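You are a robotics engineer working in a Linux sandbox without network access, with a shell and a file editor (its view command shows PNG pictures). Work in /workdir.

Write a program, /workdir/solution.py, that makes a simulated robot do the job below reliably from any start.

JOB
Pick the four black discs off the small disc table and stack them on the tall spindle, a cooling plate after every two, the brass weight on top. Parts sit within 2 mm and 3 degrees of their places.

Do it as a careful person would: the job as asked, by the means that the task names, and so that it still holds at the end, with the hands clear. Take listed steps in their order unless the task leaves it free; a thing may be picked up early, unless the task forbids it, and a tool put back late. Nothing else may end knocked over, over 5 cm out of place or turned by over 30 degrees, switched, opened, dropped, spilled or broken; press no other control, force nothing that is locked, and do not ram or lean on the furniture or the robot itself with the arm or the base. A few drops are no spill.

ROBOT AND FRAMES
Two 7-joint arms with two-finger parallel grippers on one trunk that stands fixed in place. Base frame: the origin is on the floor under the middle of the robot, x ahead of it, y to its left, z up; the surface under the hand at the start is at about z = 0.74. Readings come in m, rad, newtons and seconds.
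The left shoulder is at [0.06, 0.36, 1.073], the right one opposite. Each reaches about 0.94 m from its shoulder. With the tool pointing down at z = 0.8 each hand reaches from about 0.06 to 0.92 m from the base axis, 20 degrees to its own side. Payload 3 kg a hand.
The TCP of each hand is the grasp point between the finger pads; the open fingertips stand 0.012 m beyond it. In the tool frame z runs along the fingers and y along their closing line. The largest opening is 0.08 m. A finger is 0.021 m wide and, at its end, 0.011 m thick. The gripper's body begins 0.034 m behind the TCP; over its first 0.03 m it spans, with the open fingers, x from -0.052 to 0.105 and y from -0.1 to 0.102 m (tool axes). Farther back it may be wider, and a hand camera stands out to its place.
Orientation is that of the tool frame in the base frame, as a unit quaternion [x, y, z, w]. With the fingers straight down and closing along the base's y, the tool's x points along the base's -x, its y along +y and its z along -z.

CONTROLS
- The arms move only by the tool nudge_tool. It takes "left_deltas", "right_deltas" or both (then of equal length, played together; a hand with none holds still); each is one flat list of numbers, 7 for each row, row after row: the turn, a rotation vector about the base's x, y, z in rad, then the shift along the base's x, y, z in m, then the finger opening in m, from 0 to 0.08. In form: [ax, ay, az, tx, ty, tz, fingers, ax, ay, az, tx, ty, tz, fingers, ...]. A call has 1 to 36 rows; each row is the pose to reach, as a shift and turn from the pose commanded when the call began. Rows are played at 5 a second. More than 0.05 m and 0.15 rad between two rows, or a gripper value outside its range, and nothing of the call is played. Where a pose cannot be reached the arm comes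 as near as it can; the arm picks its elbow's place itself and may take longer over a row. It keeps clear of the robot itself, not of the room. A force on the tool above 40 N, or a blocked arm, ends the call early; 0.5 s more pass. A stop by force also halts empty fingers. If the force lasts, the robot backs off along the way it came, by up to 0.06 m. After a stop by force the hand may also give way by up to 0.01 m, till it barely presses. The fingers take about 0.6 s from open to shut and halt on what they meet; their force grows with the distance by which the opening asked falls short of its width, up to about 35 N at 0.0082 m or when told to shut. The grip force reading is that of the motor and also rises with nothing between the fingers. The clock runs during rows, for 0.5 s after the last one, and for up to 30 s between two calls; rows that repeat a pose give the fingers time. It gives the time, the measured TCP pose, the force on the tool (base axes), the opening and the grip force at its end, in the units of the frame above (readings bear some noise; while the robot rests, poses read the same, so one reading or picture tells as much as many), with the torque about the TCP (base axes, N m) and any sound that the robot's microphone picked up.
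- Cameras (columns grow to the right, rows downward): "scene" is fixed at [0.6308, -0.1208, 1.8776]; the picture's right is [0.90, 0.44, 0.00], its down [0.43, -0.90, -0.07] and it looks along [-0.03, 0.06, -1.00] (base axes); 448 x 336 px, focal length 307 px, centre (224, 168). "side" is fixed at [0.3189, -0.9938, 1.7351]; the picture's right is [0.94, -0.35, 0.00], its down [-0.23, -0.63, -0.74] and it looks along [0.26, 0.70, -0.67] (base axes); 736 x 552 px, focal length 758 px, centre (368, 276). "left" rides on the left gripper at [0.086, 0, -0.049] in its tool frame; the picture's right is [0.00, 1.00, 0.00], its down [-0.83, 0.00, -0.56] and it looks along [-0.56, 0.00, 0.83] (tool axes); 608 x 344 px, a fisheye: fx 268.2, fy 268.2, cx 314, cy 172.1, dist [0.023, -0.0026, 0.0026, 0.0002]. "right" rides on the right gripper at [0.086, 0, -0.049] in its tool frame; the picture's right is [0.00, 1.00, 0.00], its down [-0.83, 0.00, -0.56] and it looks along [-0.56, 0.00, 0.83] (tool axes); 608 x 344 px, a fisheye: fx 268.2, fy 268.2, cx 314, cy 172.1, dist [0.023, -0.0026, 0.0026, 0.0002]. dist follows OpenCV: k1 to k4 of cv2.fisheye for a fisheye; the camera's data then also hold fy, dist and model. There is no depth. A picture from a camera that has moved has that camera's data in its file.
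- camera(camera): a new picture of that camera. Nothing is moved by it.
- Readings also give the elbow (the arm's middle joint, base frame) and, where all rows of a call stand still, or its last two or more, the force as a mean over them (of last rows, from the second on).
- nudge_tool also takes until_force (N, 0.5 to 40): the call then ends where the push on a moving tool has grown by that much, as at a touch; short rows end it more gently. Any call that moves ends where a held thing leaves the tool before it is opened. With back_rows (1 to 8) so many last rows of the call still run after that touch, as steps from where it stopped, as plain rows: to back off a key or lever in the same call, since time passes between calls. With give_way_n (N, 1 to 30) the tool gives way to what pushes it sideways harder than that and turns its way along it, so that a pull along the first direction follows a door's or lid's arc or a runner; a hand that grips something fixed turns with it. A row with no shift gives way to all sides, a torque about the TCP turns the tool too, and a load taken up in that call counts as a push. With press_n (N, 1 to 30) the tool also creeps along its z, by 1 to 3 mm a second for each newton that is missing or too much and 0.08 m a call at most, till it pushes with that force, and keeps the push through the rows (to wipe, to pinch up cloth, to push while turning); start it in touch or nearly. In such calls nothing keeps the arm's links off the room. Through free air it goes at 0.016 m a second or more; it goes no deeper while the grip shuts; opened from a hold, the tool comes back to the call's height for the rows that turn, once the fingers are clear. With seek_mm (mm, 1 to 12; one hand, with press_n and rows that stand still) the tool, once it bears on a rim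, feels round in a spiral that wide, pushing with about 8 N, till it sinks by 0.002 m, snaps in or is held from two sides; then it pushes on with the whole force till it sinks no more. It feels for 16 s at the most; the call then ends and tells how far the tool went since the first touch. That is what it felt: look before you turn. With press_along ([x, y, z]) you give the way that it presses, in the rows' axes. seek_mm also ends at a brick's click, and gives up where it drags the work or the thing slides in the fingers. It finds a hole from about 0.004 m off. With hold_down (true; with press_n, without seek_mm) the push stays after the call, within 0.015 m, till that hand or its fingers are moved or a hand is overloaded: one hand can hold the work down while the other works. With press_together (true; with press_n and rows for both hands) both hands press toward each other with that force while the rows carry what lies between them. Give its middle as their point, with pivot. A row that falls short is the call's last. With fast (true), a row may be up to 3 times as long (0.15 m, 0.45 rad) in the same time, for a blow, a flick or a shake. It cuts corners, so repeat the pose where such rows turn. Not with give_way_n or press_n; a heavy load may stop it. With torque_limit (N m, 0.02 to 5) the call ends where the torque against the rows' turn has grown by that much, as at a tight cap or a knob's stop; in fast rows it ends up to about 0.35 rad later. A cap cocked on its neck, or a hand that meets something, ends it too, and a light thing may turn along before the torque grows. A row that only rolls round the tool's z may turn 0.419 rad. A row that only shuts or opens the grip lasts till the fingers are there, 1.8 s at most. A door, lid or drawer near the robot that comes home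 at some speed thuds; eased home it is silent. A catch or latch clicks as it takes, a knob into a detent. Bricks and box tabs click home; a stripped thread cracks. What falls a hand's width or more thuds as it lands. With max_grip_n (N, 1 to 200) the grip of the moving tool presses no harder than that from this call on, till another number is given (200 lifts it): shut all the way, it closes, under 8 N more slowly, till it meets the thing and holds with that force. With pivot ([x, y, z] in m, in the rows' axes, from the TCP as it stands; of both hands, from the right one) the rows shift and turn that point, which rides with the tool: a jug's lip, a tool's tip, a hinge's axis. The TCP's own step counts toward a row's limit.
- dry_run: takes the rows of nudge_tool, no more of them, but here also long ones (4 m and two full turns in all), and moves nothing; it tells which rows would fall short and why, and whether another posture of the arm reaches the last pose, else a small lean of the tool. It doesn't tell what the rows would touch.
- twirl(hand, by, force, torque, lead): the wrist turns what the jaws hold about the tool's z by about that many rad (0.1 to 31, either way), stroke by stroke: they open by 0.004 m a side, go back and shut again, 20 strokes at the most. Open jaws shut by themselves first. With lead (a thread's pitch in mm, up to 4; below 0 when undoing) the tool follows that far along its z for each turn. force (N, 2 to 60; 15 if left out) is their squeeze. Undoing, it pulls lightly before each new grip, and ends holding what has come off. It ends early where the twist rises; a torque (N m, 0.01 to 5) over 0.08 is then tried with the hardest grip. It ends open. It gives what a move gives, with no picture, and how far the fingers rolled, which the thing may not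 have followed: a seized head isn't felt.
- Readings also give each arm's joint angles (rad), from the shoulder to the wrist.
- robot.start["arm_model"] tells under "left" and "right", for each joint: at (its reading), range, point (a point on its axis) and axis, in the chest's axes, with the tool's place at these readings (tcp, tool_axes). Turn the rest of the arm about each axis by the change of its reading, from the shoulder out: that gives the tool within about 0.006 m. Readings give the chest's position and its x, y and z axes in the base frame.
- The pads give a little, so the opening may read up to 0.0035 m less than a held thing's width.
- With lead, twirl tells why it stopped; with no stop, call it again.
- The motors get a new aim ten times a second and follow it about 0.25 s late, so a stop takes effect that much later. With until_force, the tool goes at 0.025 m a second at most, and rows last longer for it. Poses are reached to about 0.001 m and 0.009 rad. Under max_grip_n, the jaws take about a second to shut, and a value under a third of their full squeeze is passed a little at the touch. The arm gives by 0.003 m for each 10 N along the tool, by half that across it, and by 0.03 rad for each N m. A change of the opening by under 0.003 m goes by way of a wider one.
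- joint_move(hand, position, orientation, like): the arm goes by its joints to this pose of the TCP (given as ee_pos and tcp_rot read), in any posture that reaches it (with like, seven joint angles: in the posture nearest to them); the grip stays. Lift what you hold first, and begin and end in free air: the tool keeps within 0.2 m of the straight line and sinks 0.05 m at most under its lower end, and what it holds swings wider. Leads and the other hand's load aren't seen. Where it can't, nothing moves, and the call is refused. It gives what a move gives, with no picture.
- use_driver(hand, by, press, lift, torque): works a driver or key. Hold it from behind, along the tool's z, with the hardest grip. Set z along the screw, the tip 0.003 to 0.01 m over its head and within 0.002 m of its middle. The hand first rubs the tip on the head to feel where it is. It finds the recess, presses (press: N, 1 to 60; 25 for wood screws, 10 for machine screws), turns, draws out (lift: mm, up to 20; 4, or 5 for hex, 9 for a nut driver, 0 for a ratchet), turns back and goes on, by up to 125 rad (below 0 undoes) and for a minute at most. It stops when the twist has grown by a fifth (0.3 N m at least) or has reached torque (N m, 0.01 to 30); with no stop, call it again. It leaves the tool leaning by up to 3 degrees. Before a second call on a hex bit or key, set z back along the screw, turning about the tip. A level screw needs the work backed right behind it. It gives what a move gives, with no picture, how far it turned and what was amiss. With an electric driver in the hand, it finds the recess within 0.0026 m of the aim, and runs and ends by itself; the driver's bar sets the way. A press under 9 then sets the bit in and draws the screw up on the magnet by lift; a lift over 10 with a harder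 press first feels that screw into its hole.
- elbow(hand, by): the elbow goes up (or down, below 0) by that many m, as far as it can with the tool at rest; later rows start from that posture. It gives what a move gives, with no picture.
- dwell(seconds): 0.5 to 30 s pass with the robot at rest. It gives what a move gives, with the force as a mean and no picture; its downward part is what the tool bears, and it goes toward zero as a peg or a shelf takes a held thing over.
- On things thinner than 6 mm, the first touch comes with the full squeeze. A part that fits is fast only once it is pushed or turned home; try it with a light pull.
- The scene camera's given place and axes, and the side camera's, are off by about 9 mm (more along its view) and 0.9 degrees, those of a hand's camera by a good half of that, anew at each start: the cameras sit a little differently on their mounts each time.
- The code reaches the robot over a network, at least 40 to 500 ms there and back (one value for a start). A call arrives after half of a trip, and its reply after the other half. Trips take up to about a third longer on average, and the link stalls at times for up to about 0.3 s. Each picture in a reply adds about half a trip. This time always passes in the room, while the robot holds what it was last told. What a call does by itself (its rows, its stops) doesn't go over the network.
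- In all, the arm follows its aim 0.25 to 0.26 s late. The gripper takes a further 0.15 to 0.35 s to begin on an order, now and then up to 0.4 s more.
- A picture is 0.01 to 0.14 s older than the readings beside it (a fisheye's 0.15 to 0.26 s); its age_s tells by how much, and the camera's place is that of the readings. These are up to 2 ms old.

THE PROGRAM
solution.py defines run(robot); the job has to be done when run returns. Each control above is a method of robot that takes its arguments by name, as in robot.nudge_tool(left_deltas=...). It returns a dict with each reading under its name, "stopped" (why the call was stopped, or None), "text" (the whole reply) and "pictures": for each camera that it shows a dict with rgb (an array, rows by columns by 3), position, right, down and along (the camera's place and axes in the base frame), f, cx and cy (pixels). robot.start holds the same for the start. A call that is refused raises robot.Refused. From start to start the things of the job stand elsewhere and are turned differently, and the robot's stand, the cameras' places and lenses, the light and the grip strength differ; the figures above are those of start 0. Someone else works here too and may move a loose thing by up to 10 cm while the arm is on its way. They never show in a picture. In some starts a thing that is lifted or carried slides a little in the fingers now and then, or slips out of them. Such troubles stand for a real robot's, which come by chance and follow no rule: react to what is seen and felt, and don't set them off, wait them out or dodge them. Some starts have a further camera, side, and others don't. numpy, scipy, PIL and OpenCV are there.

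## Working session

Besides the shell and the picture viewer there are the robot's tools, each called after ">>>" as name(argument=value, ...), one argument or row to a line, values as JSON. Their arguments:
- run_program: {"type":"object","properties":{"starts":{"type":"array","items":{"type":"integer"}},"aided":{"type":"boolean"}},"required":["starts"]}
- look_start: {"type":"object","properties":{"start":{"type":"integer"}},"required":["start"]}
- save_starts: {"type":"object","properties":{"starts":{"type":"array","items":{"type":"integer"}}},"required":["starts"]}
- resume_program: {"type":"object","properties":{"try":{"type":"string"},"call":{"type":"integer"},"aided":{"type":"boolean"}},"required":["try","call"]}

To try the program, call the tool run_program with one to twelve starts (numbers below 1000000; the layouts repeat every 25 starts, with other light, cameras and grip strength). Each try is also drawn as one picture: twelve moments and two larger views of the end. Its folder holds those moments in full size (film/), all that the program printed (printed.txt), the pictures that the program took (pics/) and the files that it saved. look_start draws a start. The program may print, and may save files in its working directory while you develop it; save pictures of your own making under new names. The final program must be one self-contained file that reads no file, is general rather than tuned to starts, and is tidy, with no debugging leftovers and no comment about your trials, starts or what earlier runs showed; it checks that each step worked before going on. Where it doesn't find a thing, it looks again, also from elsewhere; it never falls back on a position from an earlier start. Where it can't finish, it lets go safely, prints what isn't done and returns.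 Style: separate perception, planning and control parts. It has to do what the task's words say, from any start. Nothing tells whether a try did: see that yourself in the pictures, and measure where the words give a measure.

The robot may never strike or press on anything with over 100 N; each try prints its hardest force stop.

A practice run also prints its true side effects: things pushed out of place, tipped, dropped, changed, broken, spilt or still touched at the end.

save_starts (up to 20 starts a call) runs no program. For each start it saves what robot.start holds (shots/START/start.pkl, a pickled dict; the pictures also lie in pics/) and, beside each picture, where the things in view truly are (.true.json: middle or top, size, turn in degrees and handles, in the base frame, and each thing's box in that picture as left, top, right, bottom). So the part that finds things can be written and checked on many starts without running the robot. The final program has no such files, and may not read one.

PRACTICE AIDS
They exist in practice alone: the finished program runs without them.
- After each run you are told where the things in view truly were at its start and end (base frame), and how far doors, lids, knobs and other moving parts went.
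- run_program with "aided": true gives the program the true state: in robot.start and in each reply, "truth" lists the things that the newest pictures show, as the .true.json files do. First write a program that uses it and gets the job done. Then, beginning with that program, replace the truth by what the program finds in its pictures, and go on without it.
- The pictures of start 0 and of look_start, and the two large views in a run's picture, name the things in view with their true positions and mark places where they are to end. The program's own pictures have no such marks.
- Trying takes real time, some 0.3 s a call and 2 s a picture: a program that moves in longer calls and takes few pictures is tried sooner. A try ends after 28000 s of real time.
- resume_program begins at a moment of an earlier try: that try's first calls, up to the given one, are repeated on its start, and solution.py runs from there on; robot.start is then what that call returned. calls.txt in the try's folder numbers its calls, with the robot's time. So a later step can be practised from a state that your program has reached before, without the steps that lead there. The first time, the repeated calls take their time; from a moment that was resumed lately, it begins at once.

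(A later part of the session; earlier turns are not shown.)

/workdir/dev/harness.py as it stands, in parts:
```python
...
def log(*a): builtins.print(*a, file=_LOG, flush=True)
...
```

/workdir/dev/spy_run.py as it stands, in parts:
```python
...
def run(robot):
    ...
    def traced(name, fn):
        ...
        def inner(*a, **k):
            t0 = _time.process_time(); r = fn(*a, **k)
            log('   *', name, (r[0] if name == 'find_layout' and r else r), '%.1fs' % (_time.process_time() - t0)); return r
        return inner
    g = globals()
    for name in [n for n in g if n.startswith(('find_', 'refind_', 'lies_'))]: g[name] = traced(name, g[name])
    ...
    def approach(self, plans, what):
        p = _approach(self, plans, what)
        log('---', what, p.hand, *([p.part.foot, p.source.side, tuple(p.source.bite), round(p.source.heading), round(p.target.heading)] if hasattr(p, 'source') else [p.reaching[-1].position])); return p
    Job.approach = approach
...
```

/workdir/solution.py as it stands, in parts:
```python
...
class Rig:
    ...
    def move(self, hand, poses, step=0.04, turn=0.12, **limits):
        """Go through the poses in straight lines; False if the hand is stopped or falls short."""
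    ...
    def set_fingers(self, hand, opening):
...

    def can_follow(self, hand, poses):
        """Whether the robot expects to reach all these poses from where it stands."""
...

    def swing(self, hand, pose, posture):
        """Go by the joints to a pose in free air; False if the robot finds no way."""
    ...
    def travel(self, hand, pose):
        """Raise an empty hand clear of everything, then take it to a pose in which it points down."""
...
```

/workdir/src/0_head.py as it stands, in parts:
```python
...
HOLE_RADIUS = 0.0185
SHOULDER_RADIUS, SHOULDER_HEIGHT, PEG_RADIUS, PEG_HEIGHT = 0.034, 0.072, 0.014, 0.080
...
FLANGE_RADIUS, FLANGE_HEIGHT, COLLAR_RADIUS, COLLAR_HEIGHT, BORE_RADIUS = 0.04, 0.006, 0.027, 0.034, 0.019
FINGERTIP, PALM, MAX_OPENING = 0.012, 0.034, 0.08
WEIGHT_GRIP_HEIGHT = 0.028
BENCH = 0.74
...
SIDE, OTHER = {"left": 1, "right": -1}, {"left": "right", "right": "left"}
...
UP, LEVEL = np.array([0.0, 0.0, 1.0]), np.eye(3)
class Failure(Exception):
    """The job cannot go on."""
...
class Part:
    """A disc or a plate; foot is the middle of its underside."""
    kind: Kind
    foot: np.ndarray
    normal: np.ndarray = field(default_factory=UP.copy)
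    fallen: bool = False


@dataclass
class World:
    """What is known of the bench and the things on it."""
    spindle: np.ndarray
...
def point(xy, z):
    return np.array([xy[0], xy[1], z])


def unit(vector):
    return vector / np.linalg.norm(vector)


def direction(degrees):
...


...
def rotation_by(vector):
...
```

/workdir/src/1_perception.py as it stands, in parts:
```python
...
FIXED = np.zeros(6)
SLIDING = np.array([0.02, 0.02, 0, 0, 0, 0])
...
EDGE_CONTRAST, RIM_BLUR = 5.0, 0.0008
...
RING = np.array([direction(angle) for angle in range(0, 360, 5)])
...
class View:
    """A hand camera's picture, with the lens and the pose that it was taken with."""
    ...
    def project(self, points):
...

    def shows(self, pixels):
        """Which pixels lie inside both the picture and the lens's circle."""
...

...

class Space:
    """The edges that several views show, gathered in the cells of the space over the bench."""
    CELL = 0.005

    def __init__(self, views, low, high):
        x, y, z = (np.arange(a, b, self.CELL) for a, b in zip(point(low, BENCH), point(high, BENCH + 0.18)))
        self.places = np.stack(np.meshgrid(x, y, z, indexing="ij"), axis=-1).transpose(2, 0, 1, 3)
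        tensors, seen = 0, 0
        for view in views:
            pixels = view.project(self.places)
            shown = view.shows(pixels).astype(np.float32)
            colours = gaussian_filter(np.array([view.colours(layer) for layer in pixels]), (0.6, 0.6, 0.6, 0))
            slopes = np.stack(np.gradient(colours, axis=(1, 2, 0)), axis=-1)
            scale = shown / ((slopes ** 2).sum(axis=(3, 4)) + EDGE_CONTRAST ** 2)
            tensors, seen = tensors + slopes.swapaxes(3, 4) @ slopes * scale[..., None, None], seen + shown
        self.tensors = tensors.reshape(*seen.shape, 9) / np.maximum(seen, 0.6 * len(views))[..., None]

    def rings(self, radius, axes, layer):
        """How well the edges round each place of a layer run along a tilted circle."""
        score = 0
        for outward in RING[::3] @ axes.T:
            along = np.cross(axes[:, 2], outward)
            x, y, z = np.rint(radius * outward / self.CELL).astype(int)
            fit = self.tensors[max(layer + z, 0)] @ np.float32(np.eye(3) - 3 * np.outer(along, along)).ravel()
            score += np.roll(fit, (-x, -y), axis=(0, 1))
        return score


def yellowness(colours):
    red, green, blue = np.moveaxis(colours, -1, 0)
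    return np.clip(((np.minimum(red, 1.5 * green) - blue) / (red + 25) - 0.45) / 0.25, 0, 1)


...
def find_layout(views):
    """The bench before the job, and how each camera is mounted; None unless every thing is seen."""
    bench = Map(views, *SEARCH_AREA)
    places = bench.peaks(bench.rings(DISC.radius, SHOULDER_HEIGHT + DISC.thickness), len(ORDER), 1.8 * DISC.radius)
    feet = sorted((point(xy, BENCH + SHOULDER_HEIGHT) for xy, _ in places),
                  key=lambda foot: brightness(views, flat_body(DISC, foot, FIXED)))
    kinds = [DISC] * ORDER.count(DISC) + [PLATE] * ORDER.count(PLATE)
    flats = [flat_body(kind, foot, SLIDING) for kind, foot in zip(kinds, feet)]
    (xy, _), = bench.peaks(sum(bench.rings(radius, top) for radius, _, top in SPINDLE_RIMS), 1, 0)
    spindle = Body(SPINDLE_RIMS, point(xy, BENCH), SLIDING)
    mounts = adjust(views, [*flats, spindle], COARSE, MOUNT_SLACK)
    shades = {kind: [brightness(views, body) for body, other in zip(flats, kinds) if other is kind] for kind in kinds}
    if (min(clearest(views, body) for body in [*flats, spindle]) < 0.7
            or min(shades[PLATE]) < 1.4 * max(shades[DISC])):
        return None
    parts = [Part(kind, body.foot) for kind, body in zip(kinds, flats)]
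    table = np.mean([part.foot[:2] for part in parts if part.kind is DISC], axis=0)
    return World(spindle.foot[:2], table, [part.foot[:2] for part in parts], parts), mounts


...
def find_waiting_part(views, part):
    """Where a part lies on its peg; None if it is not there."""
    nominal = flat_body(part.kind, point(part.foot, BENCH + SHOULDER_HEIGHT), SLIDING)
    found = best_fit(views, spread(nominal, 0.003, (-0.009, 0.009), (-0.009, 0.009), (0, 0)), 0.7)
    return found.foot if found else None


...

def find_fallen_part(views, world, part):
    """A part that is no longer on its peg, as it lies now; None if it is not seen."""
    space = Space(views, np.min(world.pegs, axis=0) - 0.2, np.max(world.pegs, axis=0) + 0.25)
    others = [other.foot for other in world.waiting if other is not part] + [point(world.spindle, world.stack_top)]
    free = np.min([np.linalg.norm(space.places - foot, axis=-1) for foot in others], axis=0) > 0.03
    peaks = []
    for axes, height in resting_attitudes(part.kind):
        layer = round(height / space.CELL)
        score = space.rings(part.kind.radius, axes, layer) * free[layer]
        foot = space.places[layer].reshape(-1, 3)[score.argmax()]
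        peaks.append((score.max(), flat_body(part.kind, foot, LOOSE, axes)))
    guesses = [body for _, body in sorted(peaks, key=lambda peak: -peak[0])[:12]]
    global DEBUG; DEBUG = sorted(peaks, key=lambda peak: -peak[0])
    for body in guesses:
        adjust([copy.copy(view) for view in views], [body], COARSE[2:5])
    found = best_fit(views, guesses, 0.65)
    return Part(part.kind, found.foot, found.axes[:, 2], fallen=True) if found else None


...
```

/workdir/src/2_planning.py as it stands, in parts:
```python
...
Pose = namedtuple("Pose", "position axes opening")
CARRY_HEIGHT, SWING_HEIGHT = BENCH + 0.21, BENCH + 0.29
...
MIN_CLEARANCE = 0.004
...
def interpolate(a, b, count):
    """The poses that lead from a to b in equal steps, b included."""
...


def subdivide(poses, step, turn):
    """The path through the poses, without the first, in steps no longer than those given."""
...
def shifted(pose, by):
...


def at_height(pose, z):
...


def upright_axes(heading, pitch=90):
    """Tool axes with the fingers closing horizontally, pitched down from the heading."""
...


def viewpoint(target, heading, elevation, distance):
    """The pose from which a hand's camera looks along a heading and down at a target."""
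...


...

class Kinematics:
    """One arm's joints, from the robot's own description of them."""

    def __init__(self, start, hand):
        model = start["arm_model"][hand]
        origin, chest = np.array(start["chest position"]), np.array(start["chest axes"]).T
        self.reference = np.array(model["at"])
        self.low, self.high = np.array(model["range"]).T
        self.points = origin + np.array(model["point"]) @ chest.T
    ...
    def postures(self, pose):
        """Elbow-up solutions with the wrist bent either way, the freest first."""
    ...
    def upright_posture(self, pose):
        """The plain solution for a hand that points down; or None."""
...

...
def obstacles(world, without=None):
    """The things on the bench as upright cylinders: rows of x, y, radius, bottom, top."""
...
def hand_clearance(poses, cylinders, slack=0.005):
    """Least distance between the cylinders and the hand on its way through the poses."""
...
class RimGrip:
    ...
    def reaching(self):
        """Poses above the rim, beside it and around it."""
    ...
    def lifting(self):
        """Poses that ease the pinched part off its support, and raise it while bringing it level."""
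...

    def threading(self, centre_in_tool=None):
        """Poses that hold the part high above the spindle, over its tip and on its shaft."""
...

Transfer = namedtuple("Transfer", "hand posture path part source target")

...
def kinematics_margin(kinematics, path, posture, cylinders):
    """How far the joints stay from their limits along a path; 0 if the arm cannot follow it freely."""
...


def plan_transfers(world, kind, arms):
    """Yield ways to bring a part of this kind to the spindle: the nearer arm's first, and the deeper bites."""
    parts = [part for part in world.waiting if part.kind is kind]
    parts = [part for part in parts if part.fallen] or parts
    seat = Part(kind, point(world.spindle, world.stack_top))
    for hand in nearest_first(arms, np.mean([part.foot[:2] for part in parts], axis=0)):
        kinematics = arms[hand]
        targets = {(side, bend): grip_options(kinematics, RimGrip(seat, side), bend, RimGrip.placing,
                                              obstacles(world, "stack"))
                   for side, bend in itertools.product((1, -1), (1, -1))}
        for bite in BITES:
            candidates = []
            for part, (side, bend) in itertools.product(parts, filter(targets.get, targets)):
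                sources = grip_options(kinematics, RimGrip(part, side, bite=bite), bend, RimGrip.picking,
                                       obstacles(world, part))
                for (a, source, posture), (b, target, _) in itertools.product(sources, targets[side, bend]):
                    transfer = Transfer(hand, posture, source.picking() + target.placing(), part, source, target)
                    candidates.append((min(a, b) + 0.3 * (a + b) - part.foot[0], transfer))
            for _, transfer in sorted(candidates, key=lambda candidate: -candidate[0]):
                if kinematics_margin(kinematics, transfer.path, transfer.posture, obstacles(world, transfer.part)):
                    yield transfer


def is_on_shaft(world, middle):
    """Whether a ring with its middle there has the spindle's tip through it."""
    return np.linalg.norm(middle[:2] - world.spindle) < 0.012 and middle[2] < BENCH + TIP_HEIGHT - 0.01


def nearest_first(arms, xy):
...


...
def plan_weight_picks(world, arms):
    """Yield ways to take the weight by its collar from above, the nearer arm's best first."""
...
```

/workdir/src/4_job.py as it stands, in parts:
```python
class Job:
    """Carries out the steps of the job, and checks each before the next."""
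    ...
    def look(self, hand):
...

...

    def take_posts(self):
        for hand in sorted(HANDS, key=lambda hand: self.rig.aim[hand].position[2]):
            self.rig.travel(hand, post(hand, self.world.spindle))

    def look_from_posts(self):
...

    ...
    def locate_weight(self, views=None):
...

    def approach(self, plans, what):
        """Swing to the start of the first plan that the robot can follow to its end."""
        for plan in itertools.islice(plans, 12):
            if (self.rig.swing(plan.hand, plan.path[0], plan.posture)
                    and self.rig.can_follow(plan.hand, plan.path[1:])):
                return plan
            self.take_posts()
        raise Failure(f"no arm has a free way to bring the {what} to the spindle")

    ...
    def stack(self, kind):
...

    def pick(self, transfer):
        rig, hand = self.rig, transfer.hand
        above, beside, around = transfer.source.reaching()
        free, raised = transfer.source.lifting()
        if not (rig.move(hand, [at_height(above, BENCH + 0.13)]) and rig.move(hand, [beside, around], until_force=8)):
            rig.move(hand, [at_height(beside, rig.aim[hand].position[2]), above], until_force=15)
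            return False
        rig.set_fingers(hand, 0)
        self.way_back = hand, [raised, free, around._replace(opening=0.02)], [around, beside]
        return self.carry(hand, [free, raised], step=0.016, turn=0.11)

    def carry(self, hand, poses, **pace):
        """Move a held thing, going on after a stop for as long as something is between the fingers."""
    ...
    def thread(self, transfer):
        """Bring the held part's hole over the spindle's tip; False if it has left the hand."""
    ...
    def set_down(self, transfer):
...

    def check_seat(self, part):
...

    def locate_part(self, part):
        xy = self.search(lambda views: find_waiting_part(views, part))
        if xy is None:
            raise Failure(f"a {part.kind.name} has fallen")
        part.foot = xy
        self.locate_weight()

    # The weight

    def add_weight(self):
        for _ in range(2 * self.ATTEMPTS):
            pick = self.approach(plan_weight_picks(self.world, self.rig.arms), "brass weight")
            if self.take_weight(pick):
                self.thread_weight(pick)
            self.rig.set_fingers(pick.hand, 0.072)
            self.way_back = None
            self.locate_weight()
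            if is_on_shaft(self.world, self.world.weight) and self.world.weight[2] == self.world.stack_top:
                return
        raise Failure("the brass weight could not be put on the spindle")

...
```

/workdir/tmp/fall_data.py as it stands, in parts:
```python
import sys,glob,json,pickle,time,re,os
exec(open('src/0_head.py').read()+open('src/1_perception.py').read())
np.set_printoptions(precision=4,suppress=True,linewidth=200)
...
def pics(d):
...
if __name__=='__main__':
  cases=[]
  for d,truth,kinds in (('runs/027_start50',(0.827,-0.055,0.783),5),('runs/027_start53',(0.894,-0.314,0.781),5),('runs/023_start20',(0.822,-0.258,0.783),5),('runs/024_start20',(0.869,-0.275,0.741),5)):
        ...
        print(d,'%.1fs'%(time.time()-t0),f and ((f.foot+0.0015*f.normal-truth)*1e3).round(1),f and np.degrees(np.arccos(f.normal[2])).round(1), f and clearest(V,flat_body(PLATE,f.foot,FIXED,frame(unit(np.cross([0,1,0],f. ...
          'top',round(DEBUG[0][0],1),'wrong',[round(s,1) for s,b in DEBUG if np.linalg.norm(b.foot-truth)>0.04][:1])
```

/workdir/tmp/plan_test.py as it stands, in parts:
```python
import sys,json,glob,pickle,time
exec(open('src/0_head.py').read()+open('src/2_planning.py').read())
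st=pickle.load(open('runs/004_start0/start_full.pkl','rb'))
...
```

```bash
cd /workdir && python3 - <<'EOF'
p='src/1_perception.py'
s=open(p).read()
a=s.index('class Space:'); b=s.index('def yellowness')
s=s[:a]+'''class Space:
    """The edges that several views show, gathered in the cells of the space over the bench."""
    CELL = 0.005

    def __init__(self, views, low, high):
        x, y, z = (np.arange(a, b, self.CELL) for a, b in zip(point(low, BENCH), point(high, BENCH + 0.18)))
        self.places = np.stack(np.meshgrid(x, y, z, indexing="ij"), axis=-1).transpose(2, 0, 1, 3)
        tensors, seen = 0, 0
        for view in views:
            pixels, rays = view.project(self.places), np.float32(unit(self.places - view.position))
            shown = np.float32(view.shows(pixels))
            colours = gaussian_filter(np.array([view.colours(layer) for layer in pixels]), (0.6, 0.6, 0.6, 0))
            across = np.stack(np.gradient(colours, axis=(1, 2, 0)), axis=-1)
            along = np.cross(across, rays[..., None, :])
            scale = shown / ((across ** 2).sum(axis=(3, 4)) + EDGE_CONTRAST ** 2)
            tensors += (along.swapaxes(3, 4) @ along - across.swapaxes(3, 4) @ across) * scale[..., None, None]
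            seen += shown
        self.tensors = tensors.reshape(*seen.shape, 9) / np.maximum(seen, 0.6 * len(views))[..., None]

    def rings(self, radius, axes, layer):
        """How well the edges round each place of a layer run along a tilted circle."""
        score = 0
        for outward in RING[::3] @ axes.T:
            along = np.float32(np.cross(axes[:, 2], outward))
            x, y, z = np.rint(radius * outward / self.CELL).astype(int)
            score += np.roll(self.tensors[max(layer + z, 0)] @ np.outer(along, along).ravel(), (-x, -y), axis=(0, 1))
        return score


'''+s[b:]
open(p,'w').write(s)
p='src/0_head.py'
s=open(p).read().replace('return vector / np.linalg.norm(vector)','return vector / np.linalg.norm(vector, axis=-1, keepdims=True)'); open(p,'w').write(s)
EOF
sed -i "s/'top',round(DEBUG\[0\]\[0\],1),'wrong',\[round(s,1) for/'top %.1f'%DEBUG[0][0],'wrong',['%.1f'%s for/" tmp/fall_data.py; OMP_NUM_THREADS=1 python3 tmp/fall_data.py
```

```text
runs/027_start50 6.7s None None None top 12.6 wrong ['12.6']
runs/027_start50 6.6s [-246.2  -99.3  -11.5] 2.5 0.78 top 12.4 wrong ['12.4']
runs/027_start50 2.8s [-245.2 -102.5  -15.2] 0.3 0.65 top 11.9 wrong ['11.9']
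runs/027_start53 6.6s None None None top 13.4 wrong ['13.4']
runs/027_start53 6.6s None None None top 12.3 wrong ['12.3']
runs/027_start53 2.9s [-264.4  102.2  -14.2] 0.3 0.65 top 11.7 wrong ['11.7']
runs/023_start20 6.3s [-293.2  201.6  -16.2] 1.1 0.73 top 12.6 wrong ['12.6']
runs/023_start20 6.4s [-295.   217.4  -17.2] 8.2 0.72 top 13.7 wrong ['13.7']
runs/023_start20 2.6s [-291.8  230.1  -17.1] 1.0 0.6 top 11.7 wrong ['11.7']
runs/024_start20 6.2s [-341.4  239.1   20.9] 6.0 0.49 top 12.7 wrong ['12.7']
runs/024_start20 6.2s [-338.3  214.3   25.1] 1.5 0.74 top 13.2 wrong ['13.2']
runs/024_start20 2.8s [-337.6  247.3   26.3] 1.0 0.63 top 12.0 wrong ['12.0']
```

```bash
cd /workdir && sed -i 's/free = np.min(\[np.linalg.norm(space.places - foot, axis=-1) for foot in others\], axis=0) > 0.03/free = np.min([np.linalg.norm((space.places - foot)[..., :2], axis=-1) for foot in others], axis=0) > 0.06/' src/1_perception.py && sed -i "s/'top %.1f'%DEBUG\[0\]\[0\],'wrong',\['%.1f'%s for s,b in DEBUG if np.linalg.norm(b.foot-truth)>0.04\]\[:1\])/'right',['%.1f'%s for s,b in DEBUG if np.linalg.norm(b.foot-truth)<0.015][:1],'wrong',[('%.1f'%s,b.foot.round(2).tolist(),int(np.degrees(np.arccos(b.axes[2,2])))) for s,b in DEBUG if np.linalg.norm(b.foot-truth)>0.04][:1])/" tmp/fall_data.py; OMP_NUM_THREADS=1 python3 tmp/fall_data.py
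```

```text
runs/027_start50 6.3s [0.5 1.2 1.6] 28.9 0.91 right ['9.4'] wrong [('9.5', [0.64, 0.08, 0.75], 7)]
runs/027_start50 6.7s [-0.2  1.3  1.8] 28.9 0.89 right ['8.8'] wrong [('9.5', [0.58, 0.14, 0.75], 7)]
runs/027_start50 3.2s None None None right ['9.5'] wrong [('10.2', [0.57, -0.06, 0.82], 41)]
runs/027_start53 6.7s [ 24.4 142.9  16.6] 44.0 0.69 right [] wrong [('10.6', [0.7, 0.03, 0.75], 8)]
runs/027_start53 6.4s None None None right ['8.0'] wrong [('9.4', [0.63, 0.08, 0.76], 3)]
runs/027_start53 2.9s None None None right ['8.3'] wrong [('11.7', [0.7, 0.03, 0.75], 7)]
runs/023_start20 6.7s None None None right [] wrong [('10.0', [0.59, 0.18, 0.75], 9)]
runs/023_start20 6.4s None None None right [] wrong [('10.1', [0.59, 0.17, 0.75], 6)]
runs/023_start20 2.7s [  1.3 266.8  10.7] 51.3 0.69 right ['8.6'] wrong [('11.4', [0.53, 0.04, 0.81], 35)]
runs/024_start20 6.7s [-62.8 258.2  70.5] 51.4 0.85 right [] wrong [('9.7', [0.59, 0.18, 0.75], 11)]
runs/024_start20 6.4s None None None right [] wrong [('10.1', [0.59, 0.17, 0.75], 6)]
runs/024_start20 2.9s [-61.4 273.1  65.5] 49.5 0.73 right ['9.3'] wrong [('11.2', [0.52, 0.05, 0.82], 40)]
```

```bash
cd /workdir && python3 - <<'EOF'
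p='src/1_perception.py'
s=open(p).read()
a=s.index('class Space:'); b=s.index('def yellowness')
s=s[:a]+'''class Space:
    """The edges that several views show, gathered in the cells of the space over the bench."""
    CELL = 0.005

    def __init__(self, views, low, high):
        x, y, z = (np.arange(a, b, self.CELL) for a, b in zip(point(low, BENCH), point(high, BENCH + 0.18)))
        self.places = np.stack(np.meshgrid(x, y, z, indexing="ij"), axis=-1).transpose(2, 0, 1, 3)
        tensors, clutter, seen = 0, 0, 0
        for view in views:
            pixels, rays = view.project(self.places), np.float32(unit(self.places - view.position))
            shown = np.float32(view.shows(pixels))
            colours = gaussian_filter(np.array([view.colours(layer) for layer in pixels]), (0.6, 0.6, 0.6, 0))
            across = np.stack(np.gradient(colours, axis=(1, 2, 0)), axis=-1)
            along = np.cross(across, rays[..., None, :])
            energy = (across ** 2).sum(axis=(3, 4))
            scale = shown / (energy + EDGE_CONTRAST ** 2)
            tensors += (along.swapaxes(3, 4) @ along - across.swapaxes(3, 4) @ across) * scale[..., None, None]
            clutter, seen = clutter + energy * scale, seen + shown
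        seen = np.maximum(seen, 0.6 * len(views))
        self.tensors, self.clutter = tensors.reshape(*seen.shape, 9) / seen[..., None], clutter / seen

    def discs(self, radius, axes, layer):
        """How well a tilted disc with a plain face would explain the edges round each place of a layer."""
        score = 0
        for outward in RING[::3] @ axes.T:
            along = np.float32(np.cross(axes[:, 2], outward))
            x, y, z = np.rint(radius * outward / self.CELL).astype(int)
            score += np.roll(self.tensors[max(layer + z, 0)] @ np.outer(along, along).ravel(), (-x, -y), axis=(0, 1))
            x, y, z = np.rint(0.7 * radius * outward / self.CELL).astype(int)
            score -= PEN * np.roll(self.clutter[layer + z], (-x, -y), axis=(0, 1))
        return score


'''+s[b:]
s=s.replace('space.rings(part.kind.radius, axes, layer) * free[layer]','np.where(free[layer], space.discs(part.kind.radius, axes, layer), -np.inf)')
open(p,'w').write(s)
EOF
sed -i "s/^  cases=\[\]/  PEN=float(sys.argv[1])/" tmp/fall_data.py; export OMP_NUM_THREADS=1; python3 tmp/fall_data.py 0.5 > tmp/pa.txt & python3 tmp/fall_data.py 1 > tmp/pb.txt; wait; cat tmp/pa.txt tmp/pb.txt
```

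```text
runs/027_start50 7.6s [0.2 0.9 2.3] 28.9 0.91 right ['7.4'] wrong [('3.6', [0.93, 0.25, 0.82], 52)]
runs/027_start50 7.2s [-0.1  1.1  1.7] 28.9 0.91 right ['6.1'] wrong [('4.0', [0.94, 0.29, 0.78], 27)]
runs/027_start50 3.7s None None None right ['4.3'] wrong [('5.4', [0.94, -0.35, 0.79], 36)]
runs/027_start53 8.8s [ 0.3 -2.3 -1. ] 26.2 0.72 right ['4.5'] wrong [('4.0', [0.99, 0.2, 0.79], 14)]
runs/027_start53 7.7s [-1.1 -4.1  0.2] 26.6 0.83 right ['4.4'] wrong [('3.6', [0.58, 0.38, 0.76], 12)]
runs/027_start53 4.0s [-0.7 -2.7 -0.4] 26.9 0.71 right ['5.5'] wrong [('6.7', [0.99, 0.09, 0.79], 15)]
runs/023_start20 8.5s [ 0.9  1.5 -0.9] 28.0 0.81 right ['3.2'] wrong [('3.2', [0.6, 0.56, 0.77], 6)]
runs/023_start20 7.8s None None None right [] wrong [('3.8', [0.89, 0.33, 0.79], 15)]
runs/023_start20 3.6s None None None right ['4.1'] wrong [('5.2', [0.88, -0.3, 0.79], 19)]
runs/024_start20 7.8s [ 0.9 -0.1  0.7] 0.8 0.87 right ['4.0'] wrong [('3.5', [0.66, 0.54, 0.77], 3)]
runs/024_start20 7.3s None None None right ['1.4'] wrong [('4.1', [0.85, -0.27, 0.79], 35)]
runs/024_start20 3.4s [1.3 2.4 1.4] 1.1 0.68 right ['6.1'] wrong [('5.4', [0.86, -0.28, 0.78], 33)]
runs/027_start50 7.5s [0.2 0.9 2.3] 28.9 0.91 right ['5.5'] wrong [('1.7', [0.66, 0.46, 0.76], 1)]
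runs/027_start50 7.2s [-0.2  1.3  1.8] 28.9 0.89 right ['3.5'] wrong [('2.4', [0.53, -0.31, 0.8], 21)]
runs/027_start50 4.0s None None None right [] wrong [('4.2', [0.54, -0.41, 0.77], 19)]
runs/027_start53 8.8s [-0.1 -2.7 -0.6] 26.7 0.76 right ['1.9'] wrong [('2.7', [0.58, -0.5, 0.76], 13)]
runs/027_start53 8.1s None None None right ['0.8'] wrong [('2.3', [0.58, 0.38, 0.76], 12)]
runs/027_start53 3.9s None None None right ['2.8'] wrong [('5.4', [0.99, 0.09, 0.79], 15)]
runs/023_start20 7.3s None None None right ['0.2'] wrong [('1.5', [0.64, 0.55, 0.76], 2)]
runs/023_start20 8.3s None None None right [] wrong [('1.9', [0.9, 0.34, 0.78], 8)]
runs/023_start20 3.6s None None None right ['-0.2'] wrong [('4.0', [0.63, 0.51, 0.78], 1)]
runs/024_start20 7.6s None None None right [] wrong [('1.9', [0.66, 0.54, 0.77], 3)]
runs/024_start20 7.4s None None None right [] wrong [('1.8', [0.48, -0.36, 0.76], 14)]
runs/024_start20 3.4s [1.3 2.4 1.4] 1.1 0.68 right ['3.0'] wrong [('4.1', [0.64, 0.52, 0.77], 3)]
```

```bash
cd /workdir && cat > tmp/t2.py <<'EOF'
exec(open('tmp/fall_data.py').read().split("if __name__")[0])
rows=[]
for d,truth in (('runs/027_start50',(0.827,-0.055,0.783)),('runs/027_start53',(0.894,-0.314,0.781)),('runs/023_start20',(0.822,-0.258,0.783)),('runs/024_start20',(0.869,-0.275,0.741))):
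    P=pics(d); row=[]
    for n,p in P[-18:-8]:
        v=View('left',p,FIXED); c=v.project(np.array(truth))
        row.append(cv2.getRectSubPix(p['rgb'],(150,150),(float(c[0]),float(c[1]))))
    rows.append(np.hstack(row))
Image.fromarray(np.vstack(rows)).save('tmp/s.png')
EOF
python3 tmp/t2.py
```

```text
(no output)
```

View /workdir/tmp/s.png

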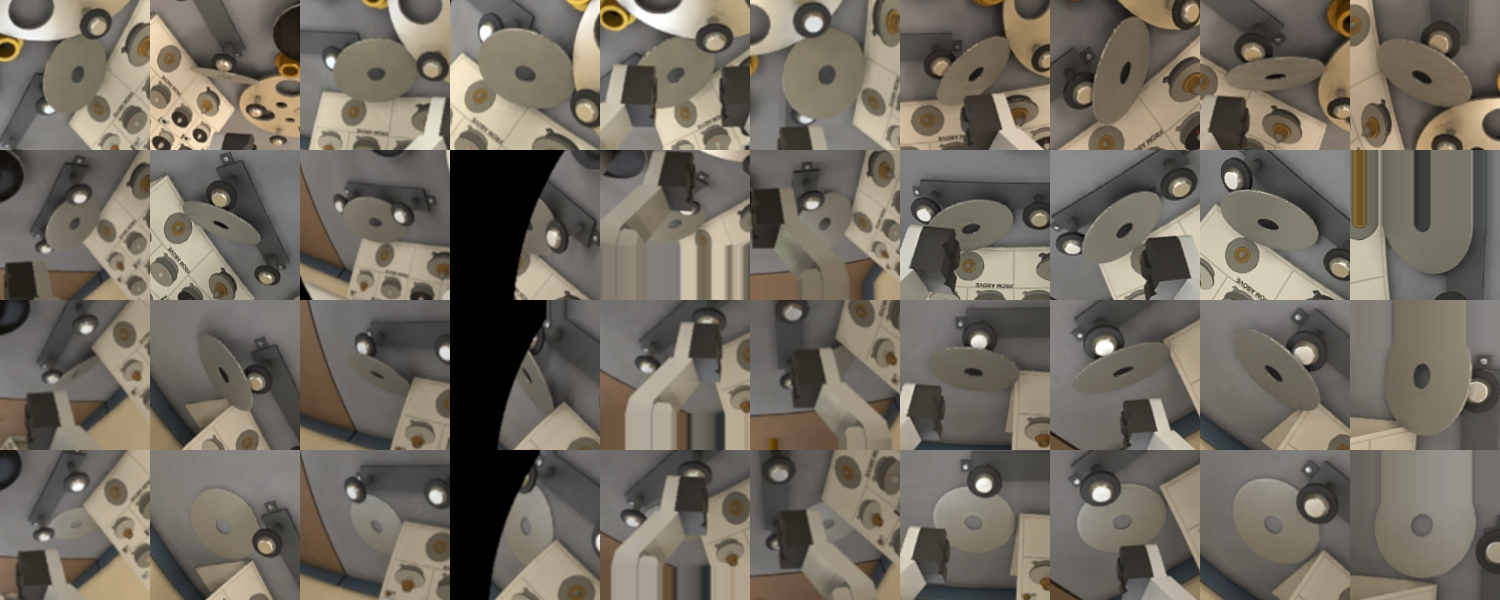

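```bash
cd /workdir && python3 - <<'EOF'
def sub(path, old, new, count=1):
    s=open(path).read(); assert old in s, (path, old[:60]); open(path,'w').write(s.replace(old,new,count))
sub('src/0_head.py','''    """A disc or a plate; foot is the middle of its underside."""
    kind: Kind
    foot: np.ndarray
    normal: np.ndarray = field(default_factory=UP.copy)
    fallen: bool = False
''','''    """A disc or a plate; foot is the middle of its underside."""
    kind: Kind
    foot: np.ndarray
    normal: np.ndarray = field(default_factory=UP.copy)
    peg: np.ndarray = None

    @property
    def on_peg(self):
        return np.linalg.norm(self.foot - point(self.peg, BENCH + SHOULDER_HEIGHT)) < 0.008 and self.normal[2] > 0.998
''')
p='src/1_perception.py'
sub(p,'Part(kind, body.foot) for','Part(kind, body.foot, peg=body.foot[:2]) for')
sub(p,'point(part.foot, BENCH + SHOULDER_HEIGHT), SLIDING)','point(part.peg, BENCH + SHOULDER_HEIGHT), SLIDING)')
sub(p,'return found.foot if found else None','return replace(part, foot=found.foot, normal=UP) if found else None')
sub(p,'"""Where a part lies on its peg; None if it is not there."""','"""A part as it lies on its peg; None if it is not there."""')
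sub(p,'''def find_fallen_part(views, world, part):
    """A part that is no longer on its peg, as it lies now; None if it is not seen."""
    space = Space(views, np.min(world.pegs, axis=0) - 0.2, np.max(world.pegs, axis=0) + 0.25)''','''def find_fallen_part(views, world, part, near):
    """A part as it lies or leans near a place; None if it is not seen."""
    space = Space(views, near - 0.28, near + 0.28)''')
sub(p,'return Part(part.kind, found.foot, found.axes[:, 2], fallen=True) if found else None','return replace(part, foot=found.foot, normal=found.axes[:, 2]) if found else None')
sub(p,'PEN *','0.4 *')
p='src/2_planning.py'
sub(p,'if part.fallen] or parts','if not part.on_peg] or parts')
sub(p,'''class Kinematics:''','''def inspection_poses(hand, xy):
    """Views of one place of the bench from four sides."""
    return [viewpoint(point(xy, BENCH + 0.03), SIDE[hand] * heading, elevation, 0.38)
            for heading, elevation in ((40, 55), (0, 72), (-40, 55), (-85, 55))]


class Kinematics:''')
sub(p,'''def is_on_shaft(''','''def spanning(part, heading, lean, side):
    """The pose with one fingertip in a part's hole and one outside its rim, both as low as its underside."""
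    axes = rotation_by(np.cross(UP, part.normal)) @ upright_axes(heading, 90 - lean)
    between = part.foot + side * axes[:, 1] * (part.kind.radius + HOLE_SPAN) / 2
    return Pose(between - axes @ (np.sign(lean) * FINGER_WIDTH / 2, 0, FINGERTIP), axes, MAX_OPENING)


def plan_returns(world, part, arms):
    """Yield ways to put a fallen part, whose rim cannot be pinched, back over its peg."""
    cylinders = obstacles(world, part)
    cylinders[0, 4] -= 0.006
    home = Part(part.kind, point(part.peg, BENCH + PEG_HEIGHT))
    grips = []
    for heading, lean, side in itertools.product(range(-180, 180, 10), (0, 12, -12, -24), (1, -1)):
        around, placed = (spanning(where, heading, lean, side) for where in (part, home))
        above = shifted(around, 0.025 * part.normal)
        clearance = hand_clearance([at_height(above, CARRY_HEIGHT), above, around], cylinders)
        if clearance >= MIN_CLEARANCE:
            path = [at_height(above, SWING_HEIGHT), above, around, at_height(above, BENCH + 0.14),
                    at_height(placed, BENCH + 0.14), placed]
            grips.append((hand_clearance(path[1:3], cylinders[1:]) - abs(lean) * 5e-4, path))
    for hand in nearest_first(arms, part.foot[:2]):
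        for _, path in sorted(grips, key=lambda grip: -grip[0]):
            for posture in [arms[hand].upright_posture(path[0]), *arms[hand].postures(path[0])]:
                if posture is not None and kinematics_margin(arms[hand], path, posture, cylinders):
                    yield Route(hand, posture, path)
                    break


def is_on_shaft(''')
sub(p,'''Transfer = namedtuple(''','''Route = namedtuple("Route", "hand posture path")
Transfer = namedtuple(''')
sub('src/0_head.py','FINGERTIP, PALM, MAX_OPENING = 0.012, 0.034, 0.08','FINGERTIP, FINGER_WIDTH, PALM, MAX_OPENING = 0.012, 0.021, 0.034, 0.08\nHOLE_SPAN = math.sqrt(HOLE_RADIUS ** 2 - FINGER_WIDTH ** 2 / 4)')
p='src/4_job.py'
s=open(p).read()
a=s.index('    def approach('); b=s.index('    def pick(')
s=s[:a]+'''    def approach(self, plans):
        """Swing to the start of the first plan that the robot can follow to its end; None if there is none."""
        for plan in itertools.islice(plans, 12):
            if (self.rig.swing(plan.hand, plan.path[0], plan.posture)
                    and self.rig.can_follow(plan.hand, plan.path[1:])):
                return plan
            self.take_posts()
        return None

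    # Discs and plates

    def stack(self, kind):
        for _ in range(2 * self.ATTEMPTS):
            transfer = self.approach(plan_transfers(self.world, kind, self.rig.arms))
            if transfer is None:
                self.return_to_peg(kind)
            elif self.pick(transfer) and self.thread(transfer):
                self.set_down(transfer)
                self.check_seat(transfer.part)
                return
            else:
                self.rig.set_fingers(transfer.hand, transfer.path[0].opening)
                self.way_back = None
                pose = self.rig.pose(transfer.hand)
                self.locate_part(transfer.part, pose.position + kind.radius * pose.axes[:, 2])
        raise Failure(f"a {kind.name} could not be picked up")

'''+s[b:]
a=s.index('    def locate_part('); b=s.index('    # The weight')
s=s[:a]+'''    def locate_part(self, part, last_place):
        """Find a part that was missed or lost: on its peg, else near its last place, else round the other pegs."""
        found = find_waiting_part(self.look_from_posts(), part)
        for xy in (last_place[:2], *sorted(self.world.pegs, key=lambda peg: math.dist(peg, last_place[:2]))):
            if found is None:
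                found = find_fallen_part(self.inspect(xy), self.world, part, xy)
                self.take_posts()
        if found is None:
            raise Failure(f"a {part.kind.name} has fallen and was not found")
        part.foot, part.normal = found.foot, found.normal
        self.locate_weight()

    def return_to_peg(self, kind):
        """Lift a fallen part by its hole and its rim, and let it down over its peg."""
        part = next((part for part in self.world.waiting if not part.on_peg), None)
        route = part and self.approach(plan_returns(self.world, part, self.rig.arms))
        if route is None:
            raise Failure(f"no arm has a free way to bring a {kind.name} to the spindle")
        rig, hand, last_place = self.rig, route.hand, part.foot
        _, above, around, raised, over, placed = route.path
        rig.move(hand, [above])
        rig.move(hand, [shifted(around, -0.003 * part.normal)], step=0.003, until_force=3)
        rig.move(hand, [shifted(rig.aim[hand], 0.0005 * part.normal)])
        rig.set_fingers(hand, 0)
        if rig.pose(hand).opening > 0.06:
            above, raised, over, placed = (pose._replace(opening=0) for pose in (above, raised, over, placed))
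            if self.carry(hand, [above, raised, over], step=0.012, turn=0.08):
                rig.move(hand, [shifted(placed, -0.002 * UP)], step=0.005, until_force=3)
                last_place = part.peg
        rig.set_fingers(hand, MAX_OPENING)
        self.locate_part(part, last_place)

'''+s[b:]
s=s.replace('''    def take_posts(self):''','''    def inspect(self, xy):
        hand, views = nearest_first(self.rig.arms, xy)[0], []
        for pose in inspection_poses(hand, xy):
            self.rig.travel(hand, pose)
            views.append(self.look(hand))
        return views

    def take_posts(self):''')
s=s.replace('''            pick = self.approach(plan_weight_picks(self.world, self.rig.arms), "brass weight")
''','''            pick = self.approach(plan_weight_picks(self.world, self.rig.arms))
            if pick is None:
                raise Failure("no arm has a free way to bring the brass weight to the spindle")
''')
s=s.replace('''        if not (rig.move(hand, [at_height(above, BENCH + 0.13)]) and''','''        if not (rig.move(hand, [at_height(above, BENCH + 0.13)]) and''')
open(p,'w').write(s)
p='dev/spy_run.py'
s=open(p).read()
s=s.replace('''    def approach(self, plans, what):
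        p = _approach(self, plans, what)
''','''    def approach(self, plans):
        p = _approach(self, plans)
        if p is None: log('   no plan'); return p
        what = p.part.kind.name if hasattr(p, 'part') else 'brass weight' if hasattr(p, 'reaching') else 'return'
''').replace("else [p.reaching[-1].position])","else [p.path[2].position, p.path[2].axes[:, 2], p.path[2].axes[:, 0]])")
s=s.replace("(r[0] if name == 'find_layout' and r else r)","(None if r is None else 'ok' if name == 'find_layout' else (r.foot, r.normal) if isinstance(r, Part) else r)")
s=s.replace("t0 = _time.process_time(); r = fn(*a, **k)","""t0 = _time.process_time(); r = fn(*a, **k)
            if name == 'find_fallen_part':
                FALLS.append(([dict(v.__dict__, image=v.image.astype(np.float16)) for v in a[0]], dict(spindle=a[1].spindle, table=a[1].table, pegs=a[1].pegs, weight=a[1].weight, stacked=[k.name for k in a[1].stacked], waiting=[(q.kind.name, q.foot, q.peg, q is a[2]) for q in a[1].waiting]), a[3], spy.truth))
                _pickle.dump(FALLS, open('falls.pkl', 'wb'))""")
s+='FALLS = []\n'
open(p,'w').write(s)
open('dev/drop.py','w').write('''
# ---- forced drops, for practising the recovery ----
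_rng = np.random.default_rng()
_pick = Job.pick
def _dropping_pick(self, transfer):
    part = transfer.part
    if getattr(part, 'dropped', False) or len(self.world.stacked) not in DROP_AT: return _pick(self, transfer)
    part.dropped = True
    rig, hand = self.rig, transfer.hand
    above, beside, around = transfer.source.reaching(); free, raised = transfer.source.lifting()
    rig.move(hand, [at_height(above, BENCH + 0.13)]); rig.move(hand, [beside, around], until_force=8); rig.set_fingers(hand, 0)
    path = subdivide([rig.aim[hand], free, raised], 0.01, 0.1)
    mode = DROP_MODE if isinstance(DROP_MODE, str) else _rng.choice(DROP_MODE)
    if mode == 'lift': path = path[:_rng.integers(5, len(path))]
    elif mode == 'carry':
        a = transfer.target.threading()[0]; path = [free, raised, interpolate(raised, a, 10)[_rng.integers(1, 8)]]
    elif mode == 'beyond':
        f = direction(transfer.source.heading) * _rng.uniform(0.05, 0.09); path = [free, raised, shifted(raised, f), shifted(free, f)]
    log('DROP', mode, path[-1].position)
    rig.move(hand, path, step=0.02, turn=0.11); rig.set_fingers(hand, 0.048); rig.robot.dwell(seconds=1)
    return False
Job.pick = _dropping_pick
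''')
EOF
cat > tmp/cfg.py <<'EOF'
DROP_AT, DROP_MODE = (2, 5), 'beyond'
EOF
dev/build.sh dev/harness.py dev/spy_run.py dev/drop.py tmp/cfg.py; python3 -m pyflakes solution.py 2>&1 | head
```

```text
python3.13: No module named pyflakes
```

>>> run_program(
  starts=[8],
  aided=true,
)

```text
start 8: the program ran to its end; ended at 529 s after 278 calls; force stops 1, the hardest at 40 N; side effects: none; picture: runs/029_start8/film.png
truly, at the start (base frame, m): black disc middle [0.529, 0.283, 0.813], turned -90.0 degrees; black disc middle [0.529, 0.076, 0.813], turned -90.0 degrees; small cooling plate middle [0.736, -0.13, 0.813], turned -90.0 degrees; black disc middle [0.736, 0.283, 0.813], turned -90.0 degrees; black disc middle [0.736, 0.076, 0.813], turned -90.0 degrees; small cooling plate middle [0.736, -0.34, 0.813], turned -90.0 degrees; brass ring weight middle [0.609, -0.05, 0.757], turned 150.0 degrees
truly, at the end (base frame, m): black disc middle [0.528, -0.145, 0.776], turned -110.0 degrees; black disc middle [0.528, -0.145, 0.775], turned -108.0 degrees; small cooling plate middle [0.528, -0.145, 0.784], turned -143.0 degrees; black disc middle [0.528, -0.145, 0.781], turned -87.0 degrees; black disc middle [0.528, -0.145, 0.782], turned -113.0 degrees; small cooling plate middle [0.528, -0.145, 0.778], turned -109.0 degrees; brass ring weight middle [0.527, -0.145, 0.803], turned 152.0 degrees
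Done: four discs, two cooling plates and the brass weight are on the spindle.
```

```bash
cd /workdir && cat > dev/show.sh <<'EOF'
#!/bin/bash
# compact log from the first DROP on
awk '/^DROP/{on=1} on' $1/log.txt | grep -v -E '^[0-9]+ (cam|dry .* \{\}|[lr]j )|find_weight|  fit ' | sed -E 's/stopped in |\((left|right) hand\): |; the comm.*//g; s/the force on the tool changed by as much as was asked/touch/; s/array//g' | cut -c1-${2:-170}
EOF
chmod +x dev/show.sh; dev/show.sh runs/029_start8 | head -75
```

```text
DROP beyond [ 0.7273 -0.3494  0.867 ]
58 rn t101 (0.728 -0.350 0.867) p17 F(0 0 -1) o3.0 g26 |small (0.759 -0.304 0.849) t17 in(-1 -1 59)
59 rn t102 (0.728 -0.350 0.867) p17 F(0 0 1) o48.4 g0 |small (0.779 -0.301 0.793) t37 in(-16 -50 88)
60 rd t104 (0.728 -0.350 0.867) p17 F(-0 0 -1) o48.4 g1 |small (0.779 -0.301 0.793) t37 in(-16 -50 88)
61 rn t105 (0.728 -0.351 0.867) p17 F(1 0 -0) o44.7 g0 |small (0.780 -0.300 0.794) t37 in(-17 -49 89)
62 rn t112 (0.727 -0.348 1.032) p17 F(0 -0 0) o44.4 g0
   * find_waiting_part None 0.1s
   * find_fallen_part (([ 0.8132, -0.268 ,  0.7773]), ([0.3005, 0.2884, 0.9091])) 2.2s
--- cooling plate right [ 0.8132 -0.268   0.7773] 1 (38, 0.02) 87 81
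79 rn t137 (0.810 -0.361 0.871) p54 F(-1 -0 1) o44.4 g0 |small (0.816 -0.267 0.778) t25 in(-18 29 128)
80 rn t142 (0.810 -0.324 0.798) p54 F(0 0 -0) o44.4 g0 |small (0.816 -0.267 0.778) t25 in(-3 37 47)
81 rn t143 (0.812 -0.325 0.802) p53 F(-0 -2 6) o24.2 g24 |small (0.818 -0.263 0.779) t25 in(-4 38 54)
82 rn t145 (0.820 -0.317 0.834) p41 F(1 1 6) o6.8 g26 |small (0.823 -0.257 0.794) t36 in(-5 11 71) STOP row 4 the held thing left the tool
83 rn t147 (0.826 -0.312 0.944) p2 F(0 -0 -1) o2.9 g26 |small (0.834 -0.241 0.942) t2 in(-5 -0 71)
84 rn t151 (0.514 -0.209 0.866) p8 F(0 -1 -2) o2.9 g26 |small (0.530 -0.141 0.857) t8 in(-6 0 70)
   * find_held_part [ 0.53   -0.1402  0.8575] 0.1s
86 rn t152 (0.510 -0.214 0.871) p6 F(0 -1 -2) o2.9 g25 |small (0.526 -0.145 0.864) t6 in(-4 0 71)
87 rn t154 (0.512 -0.212 0.842) p11 F(2 1 -3) o2.9 g26 |small (0.528 -0.145 0.829) t11 in(-5 0 70) STOP row 1 touch
   * find_held_part [ 0.5277 -0.1423  0.829 ] 0.1s
89 rn t155 (0.510 -0.214 0.842) p11 F(-0 0 -0) o11.7 g0 |small (0.528 -0.145 0.823) t12 in(-6 -5 73)
90 rn t158 (0.513 -0.237 0.788) p54 F(0 0 -0) o24.0 g0 |black (0.528 -0.145 0.775) t0 in(-0 67 66)
91 rn t160 (0.508 -0.265 1.029) p50 F(-0 -0 -1) o24.0 g0
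   * lies_on_stack True 0.0s
--- black disc left [0.7365 0.2852 0.812 ] -1 (38, 0.02) -62 -61
97 ln t168 (0.693 0.369 0.870) p38 F(-0 -1 1) o44.3 g0 |black (0.736 0.283 0.813) t0 in(1 -14 111)
98 ln t173 (0.711 0.338 0.812) p38 F(-0 1 1) o44.3 g0 |black (0.736 0.283 0.813) t0 in(3 -38 47)
99 ln t174 (0.714 0.339 0.817) p36 F(-1 1 11) o22.6 g26 |black (0.737 0.282 0.815) t5 in(6 -34 50)
100 ln t177 (0.707 0.339 0.949) p-0 F(0 0 0) o1.2 g26 |black (0.736 0.281 0.950) t0 in(2 -1 64)
101 ln t181 (0.494 -0.085 0.871) p6 F(-1 -0 -0) o1.2 g26 |black (0.522 -0.141 0.865) t6 in(3 -0 63)
   * find_held_part [ 0.5212 -0.1405  0.8642] 0.1s
103 ln t182 (0.498 -0.087 0.871) p6 F(0 1 -0) o1.2 g26 |black (0.527 -0.143 0.865) t6 in(2 -1 63)
104 ln t184 (0.500 -0.090 0.839) p12 F(2 -3 0) o1.2 g26 |black (0.528 -0.145 0.826) t12 in(2 1 63)
   * find_held_part [ 0.5273 -0.1458  0.8258] 0.1s
106 ln t186 (0.500 -0.090 0.839) p12 F(-0 -1 0) o12.5 g0 |black (0.528 -0.145 0.823) t12 in(2 3 64)
107 ln t189 (0.482 -0.064 0.789) p54 F(0 -1 -1) o24.4 g0 |black (0.528 -0.145 0.775) t0 in(-1 -67 66)
108 ln t192 (0.466 -0.038 1.029) p50 F(-1 0 0) o24.4 g0
   * lies_on_stack True 0.0s
--- black disc left [0.7357 0.0781 0.812 ] 1 (52, 0.008) 33 9
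114 ln t201 (0.662 0.029 0.871) p52 F(-1 -0 0) o50.3 g0 |black (0.736 0.076 0.813) t0 in(-2 34 100)
115 ln t205 (0.683 0.043 0.817) p52 F(0 0 0) o50.3 g0 |black (0.736 0.076 0.813) t0 in(-1 47 41)
116 ln t207 (0.682 0.040 0.823) p51 F(-3 -0 10) o25.0 g26 |black (0.739 0.078 0.816) t6 in(0 48 48)
117 ln t210 (0.675 0.038 0.952) p0 F(0 0 -0) o0.8 g26 |black (0.736 0.078 0.951) t0 in(-0 -1 73)
118 ln t213 (0.460 -0.154 0.872) p6 F(0 0 -0) o0.8 g26 |black (0.533 -0.143 0.864) t6 in(-0 -0 74)
   * find_held_part [ 0.5324 -0.144   0.8636] 0.1s
120 ln t214 (0.455 -0.154 0.872) p6 F(0 -0 -0) o0.8 g26 |black (0.527 -0.143 0.864) t6 in(-0 -0 73)
121 ln t216 (0.457 -0.154 0.844) p11 F(2 -1 -2) o0.8 g26 |black (0.528 -0.143 0.830) t11 in(0 -0 73) STOP row 1 touch
   * find_held_part [ 0.5277 -0.1444  0.83  ] 0.1s
123 ln t217 (0.456 -0.154 0.845) p11 F(-1 0 -1) o12.1 g0 |black (0.528 -0.145 0.823) t15 in(-2 -7 76)
124 ln t221 (0.436 -0.157 0.793) p54 F(0 -0 -0) o24.0 g0 |black (0.528 -0.145 0.775) t0 in(-3 65 70)
125 ln t222 (0.407 -0.163 1.030) p50 F(-0 -1 -1) o24.0 g0
   * lies_on_stack True 0.0s
--- cooling plate right [ 0.7345 -0.1293  0.812 ] 1 (38, 0.02) 63 81
131 rn t231 (0.691 -0.217 0.871) p38 F(-1 0 -1) o44.0 g0
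132 rn t235 (0.710 -0.183 0.814) p38 F(1 0 0) o44.0 g0 |small (0.723 -0.052 0.785) t30 in(48 53 114)
133 rn t237 (0.710 -0.183 0.813) p38 F(-1 0 -1) o0.0 g19 |small (0.723 -0.052 0.785) t30 in(48 54 114)
DROP beyond [ 0.735  -0.1283  0.867 ]
134 rn t241 (0.734 -0.131 0.867) p17 F(-0 0 0) o0.0 g19 |small (0.723 -0.052 0.785) t30 in(46 -59 86)
135 rn t242 (0.734 -0.130 0.867) p17 F(-0 0 1) o48.2 g0 |small (0.723 -0.052 0.785) t30 in(46 -60 86)
136 rd t244 (0.734 -0.130 0.867) p17 F(1 -0 2) o48.2 g0 |small (0.723 -0.052 0.785) t30 in(46 -60 86)
137 rn t245 (0.734 -0.130 0.867) p17 F(-0 -0 -0) o44.3 g0 |small (0.723 -0.052 0.785) t30 in(45 -60 86)
138 rn t252 (0.735 -0.129 1.031) p17 F(0 0 -0) o44.3 g0
   * find_waiting_part None 0.1s
142 joint_move REFUSED it found no way there; nothing moved
143 rn t260 (0.673 0.029 1.035) p89 F(-0 -0 1) o80.3 g0
145 rn t262 (0.719 -0.045 1.059) p76 F(0 1 1) o80.3 g0 >>right hand out of reach, approached as far as the arm can: row 7 (row 7: the arm is stretched; short by 0.01 m an
   * find_fallen_part (([ 0.7224, -0.0511,  0.7856]), ([-0.112 ,  0.489 ,  0.8651])) 2.4s
--- cooling plate left [ 0.7224 -0.0511  0.7856] -1 (52, 0.015) 48 9
156 ln t280 (0.668 -0.108 0.870) p61 F(-0 -0 1) o58.9 g0 |small (0.723 -0.052 0.785) t30 in(-20 -48 103)
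157 ln t284 (0.685 -0.091 0.805) p61 F(-1 1 0) o58.9 g0 |small (0.723 -0.052 0.785) t30 in(1 -44 37)
158 ln t285 (0.685 -0.093 0.805) p60 F(-3 -3 -1) o38.1 g25 |small (0.726 -0.048 0.786) t31 in(1 -50 40)
159 ln t289 (0.673 -0.072 0.951) p0 F(-0 -0 -2) o3.1 g26 |small (0.738 -0.034 0.950) t0 in(22 0 72)
160 ln t291 (0.459 -0.154 0.870) p6 F(0 1 -2) o3.1 g27 |small (0.533 -0.165 0.863) t6 in(23 -0 72)
   * find_held_part None 0.1s
   * find_held_part None 0.1s
164 ln t295 (0.459 -0.154 0.870) p6 F(0 0 1) o59.2 g0 |black (0.528 -0.145 0.782) t0 in(2 80 79)
```

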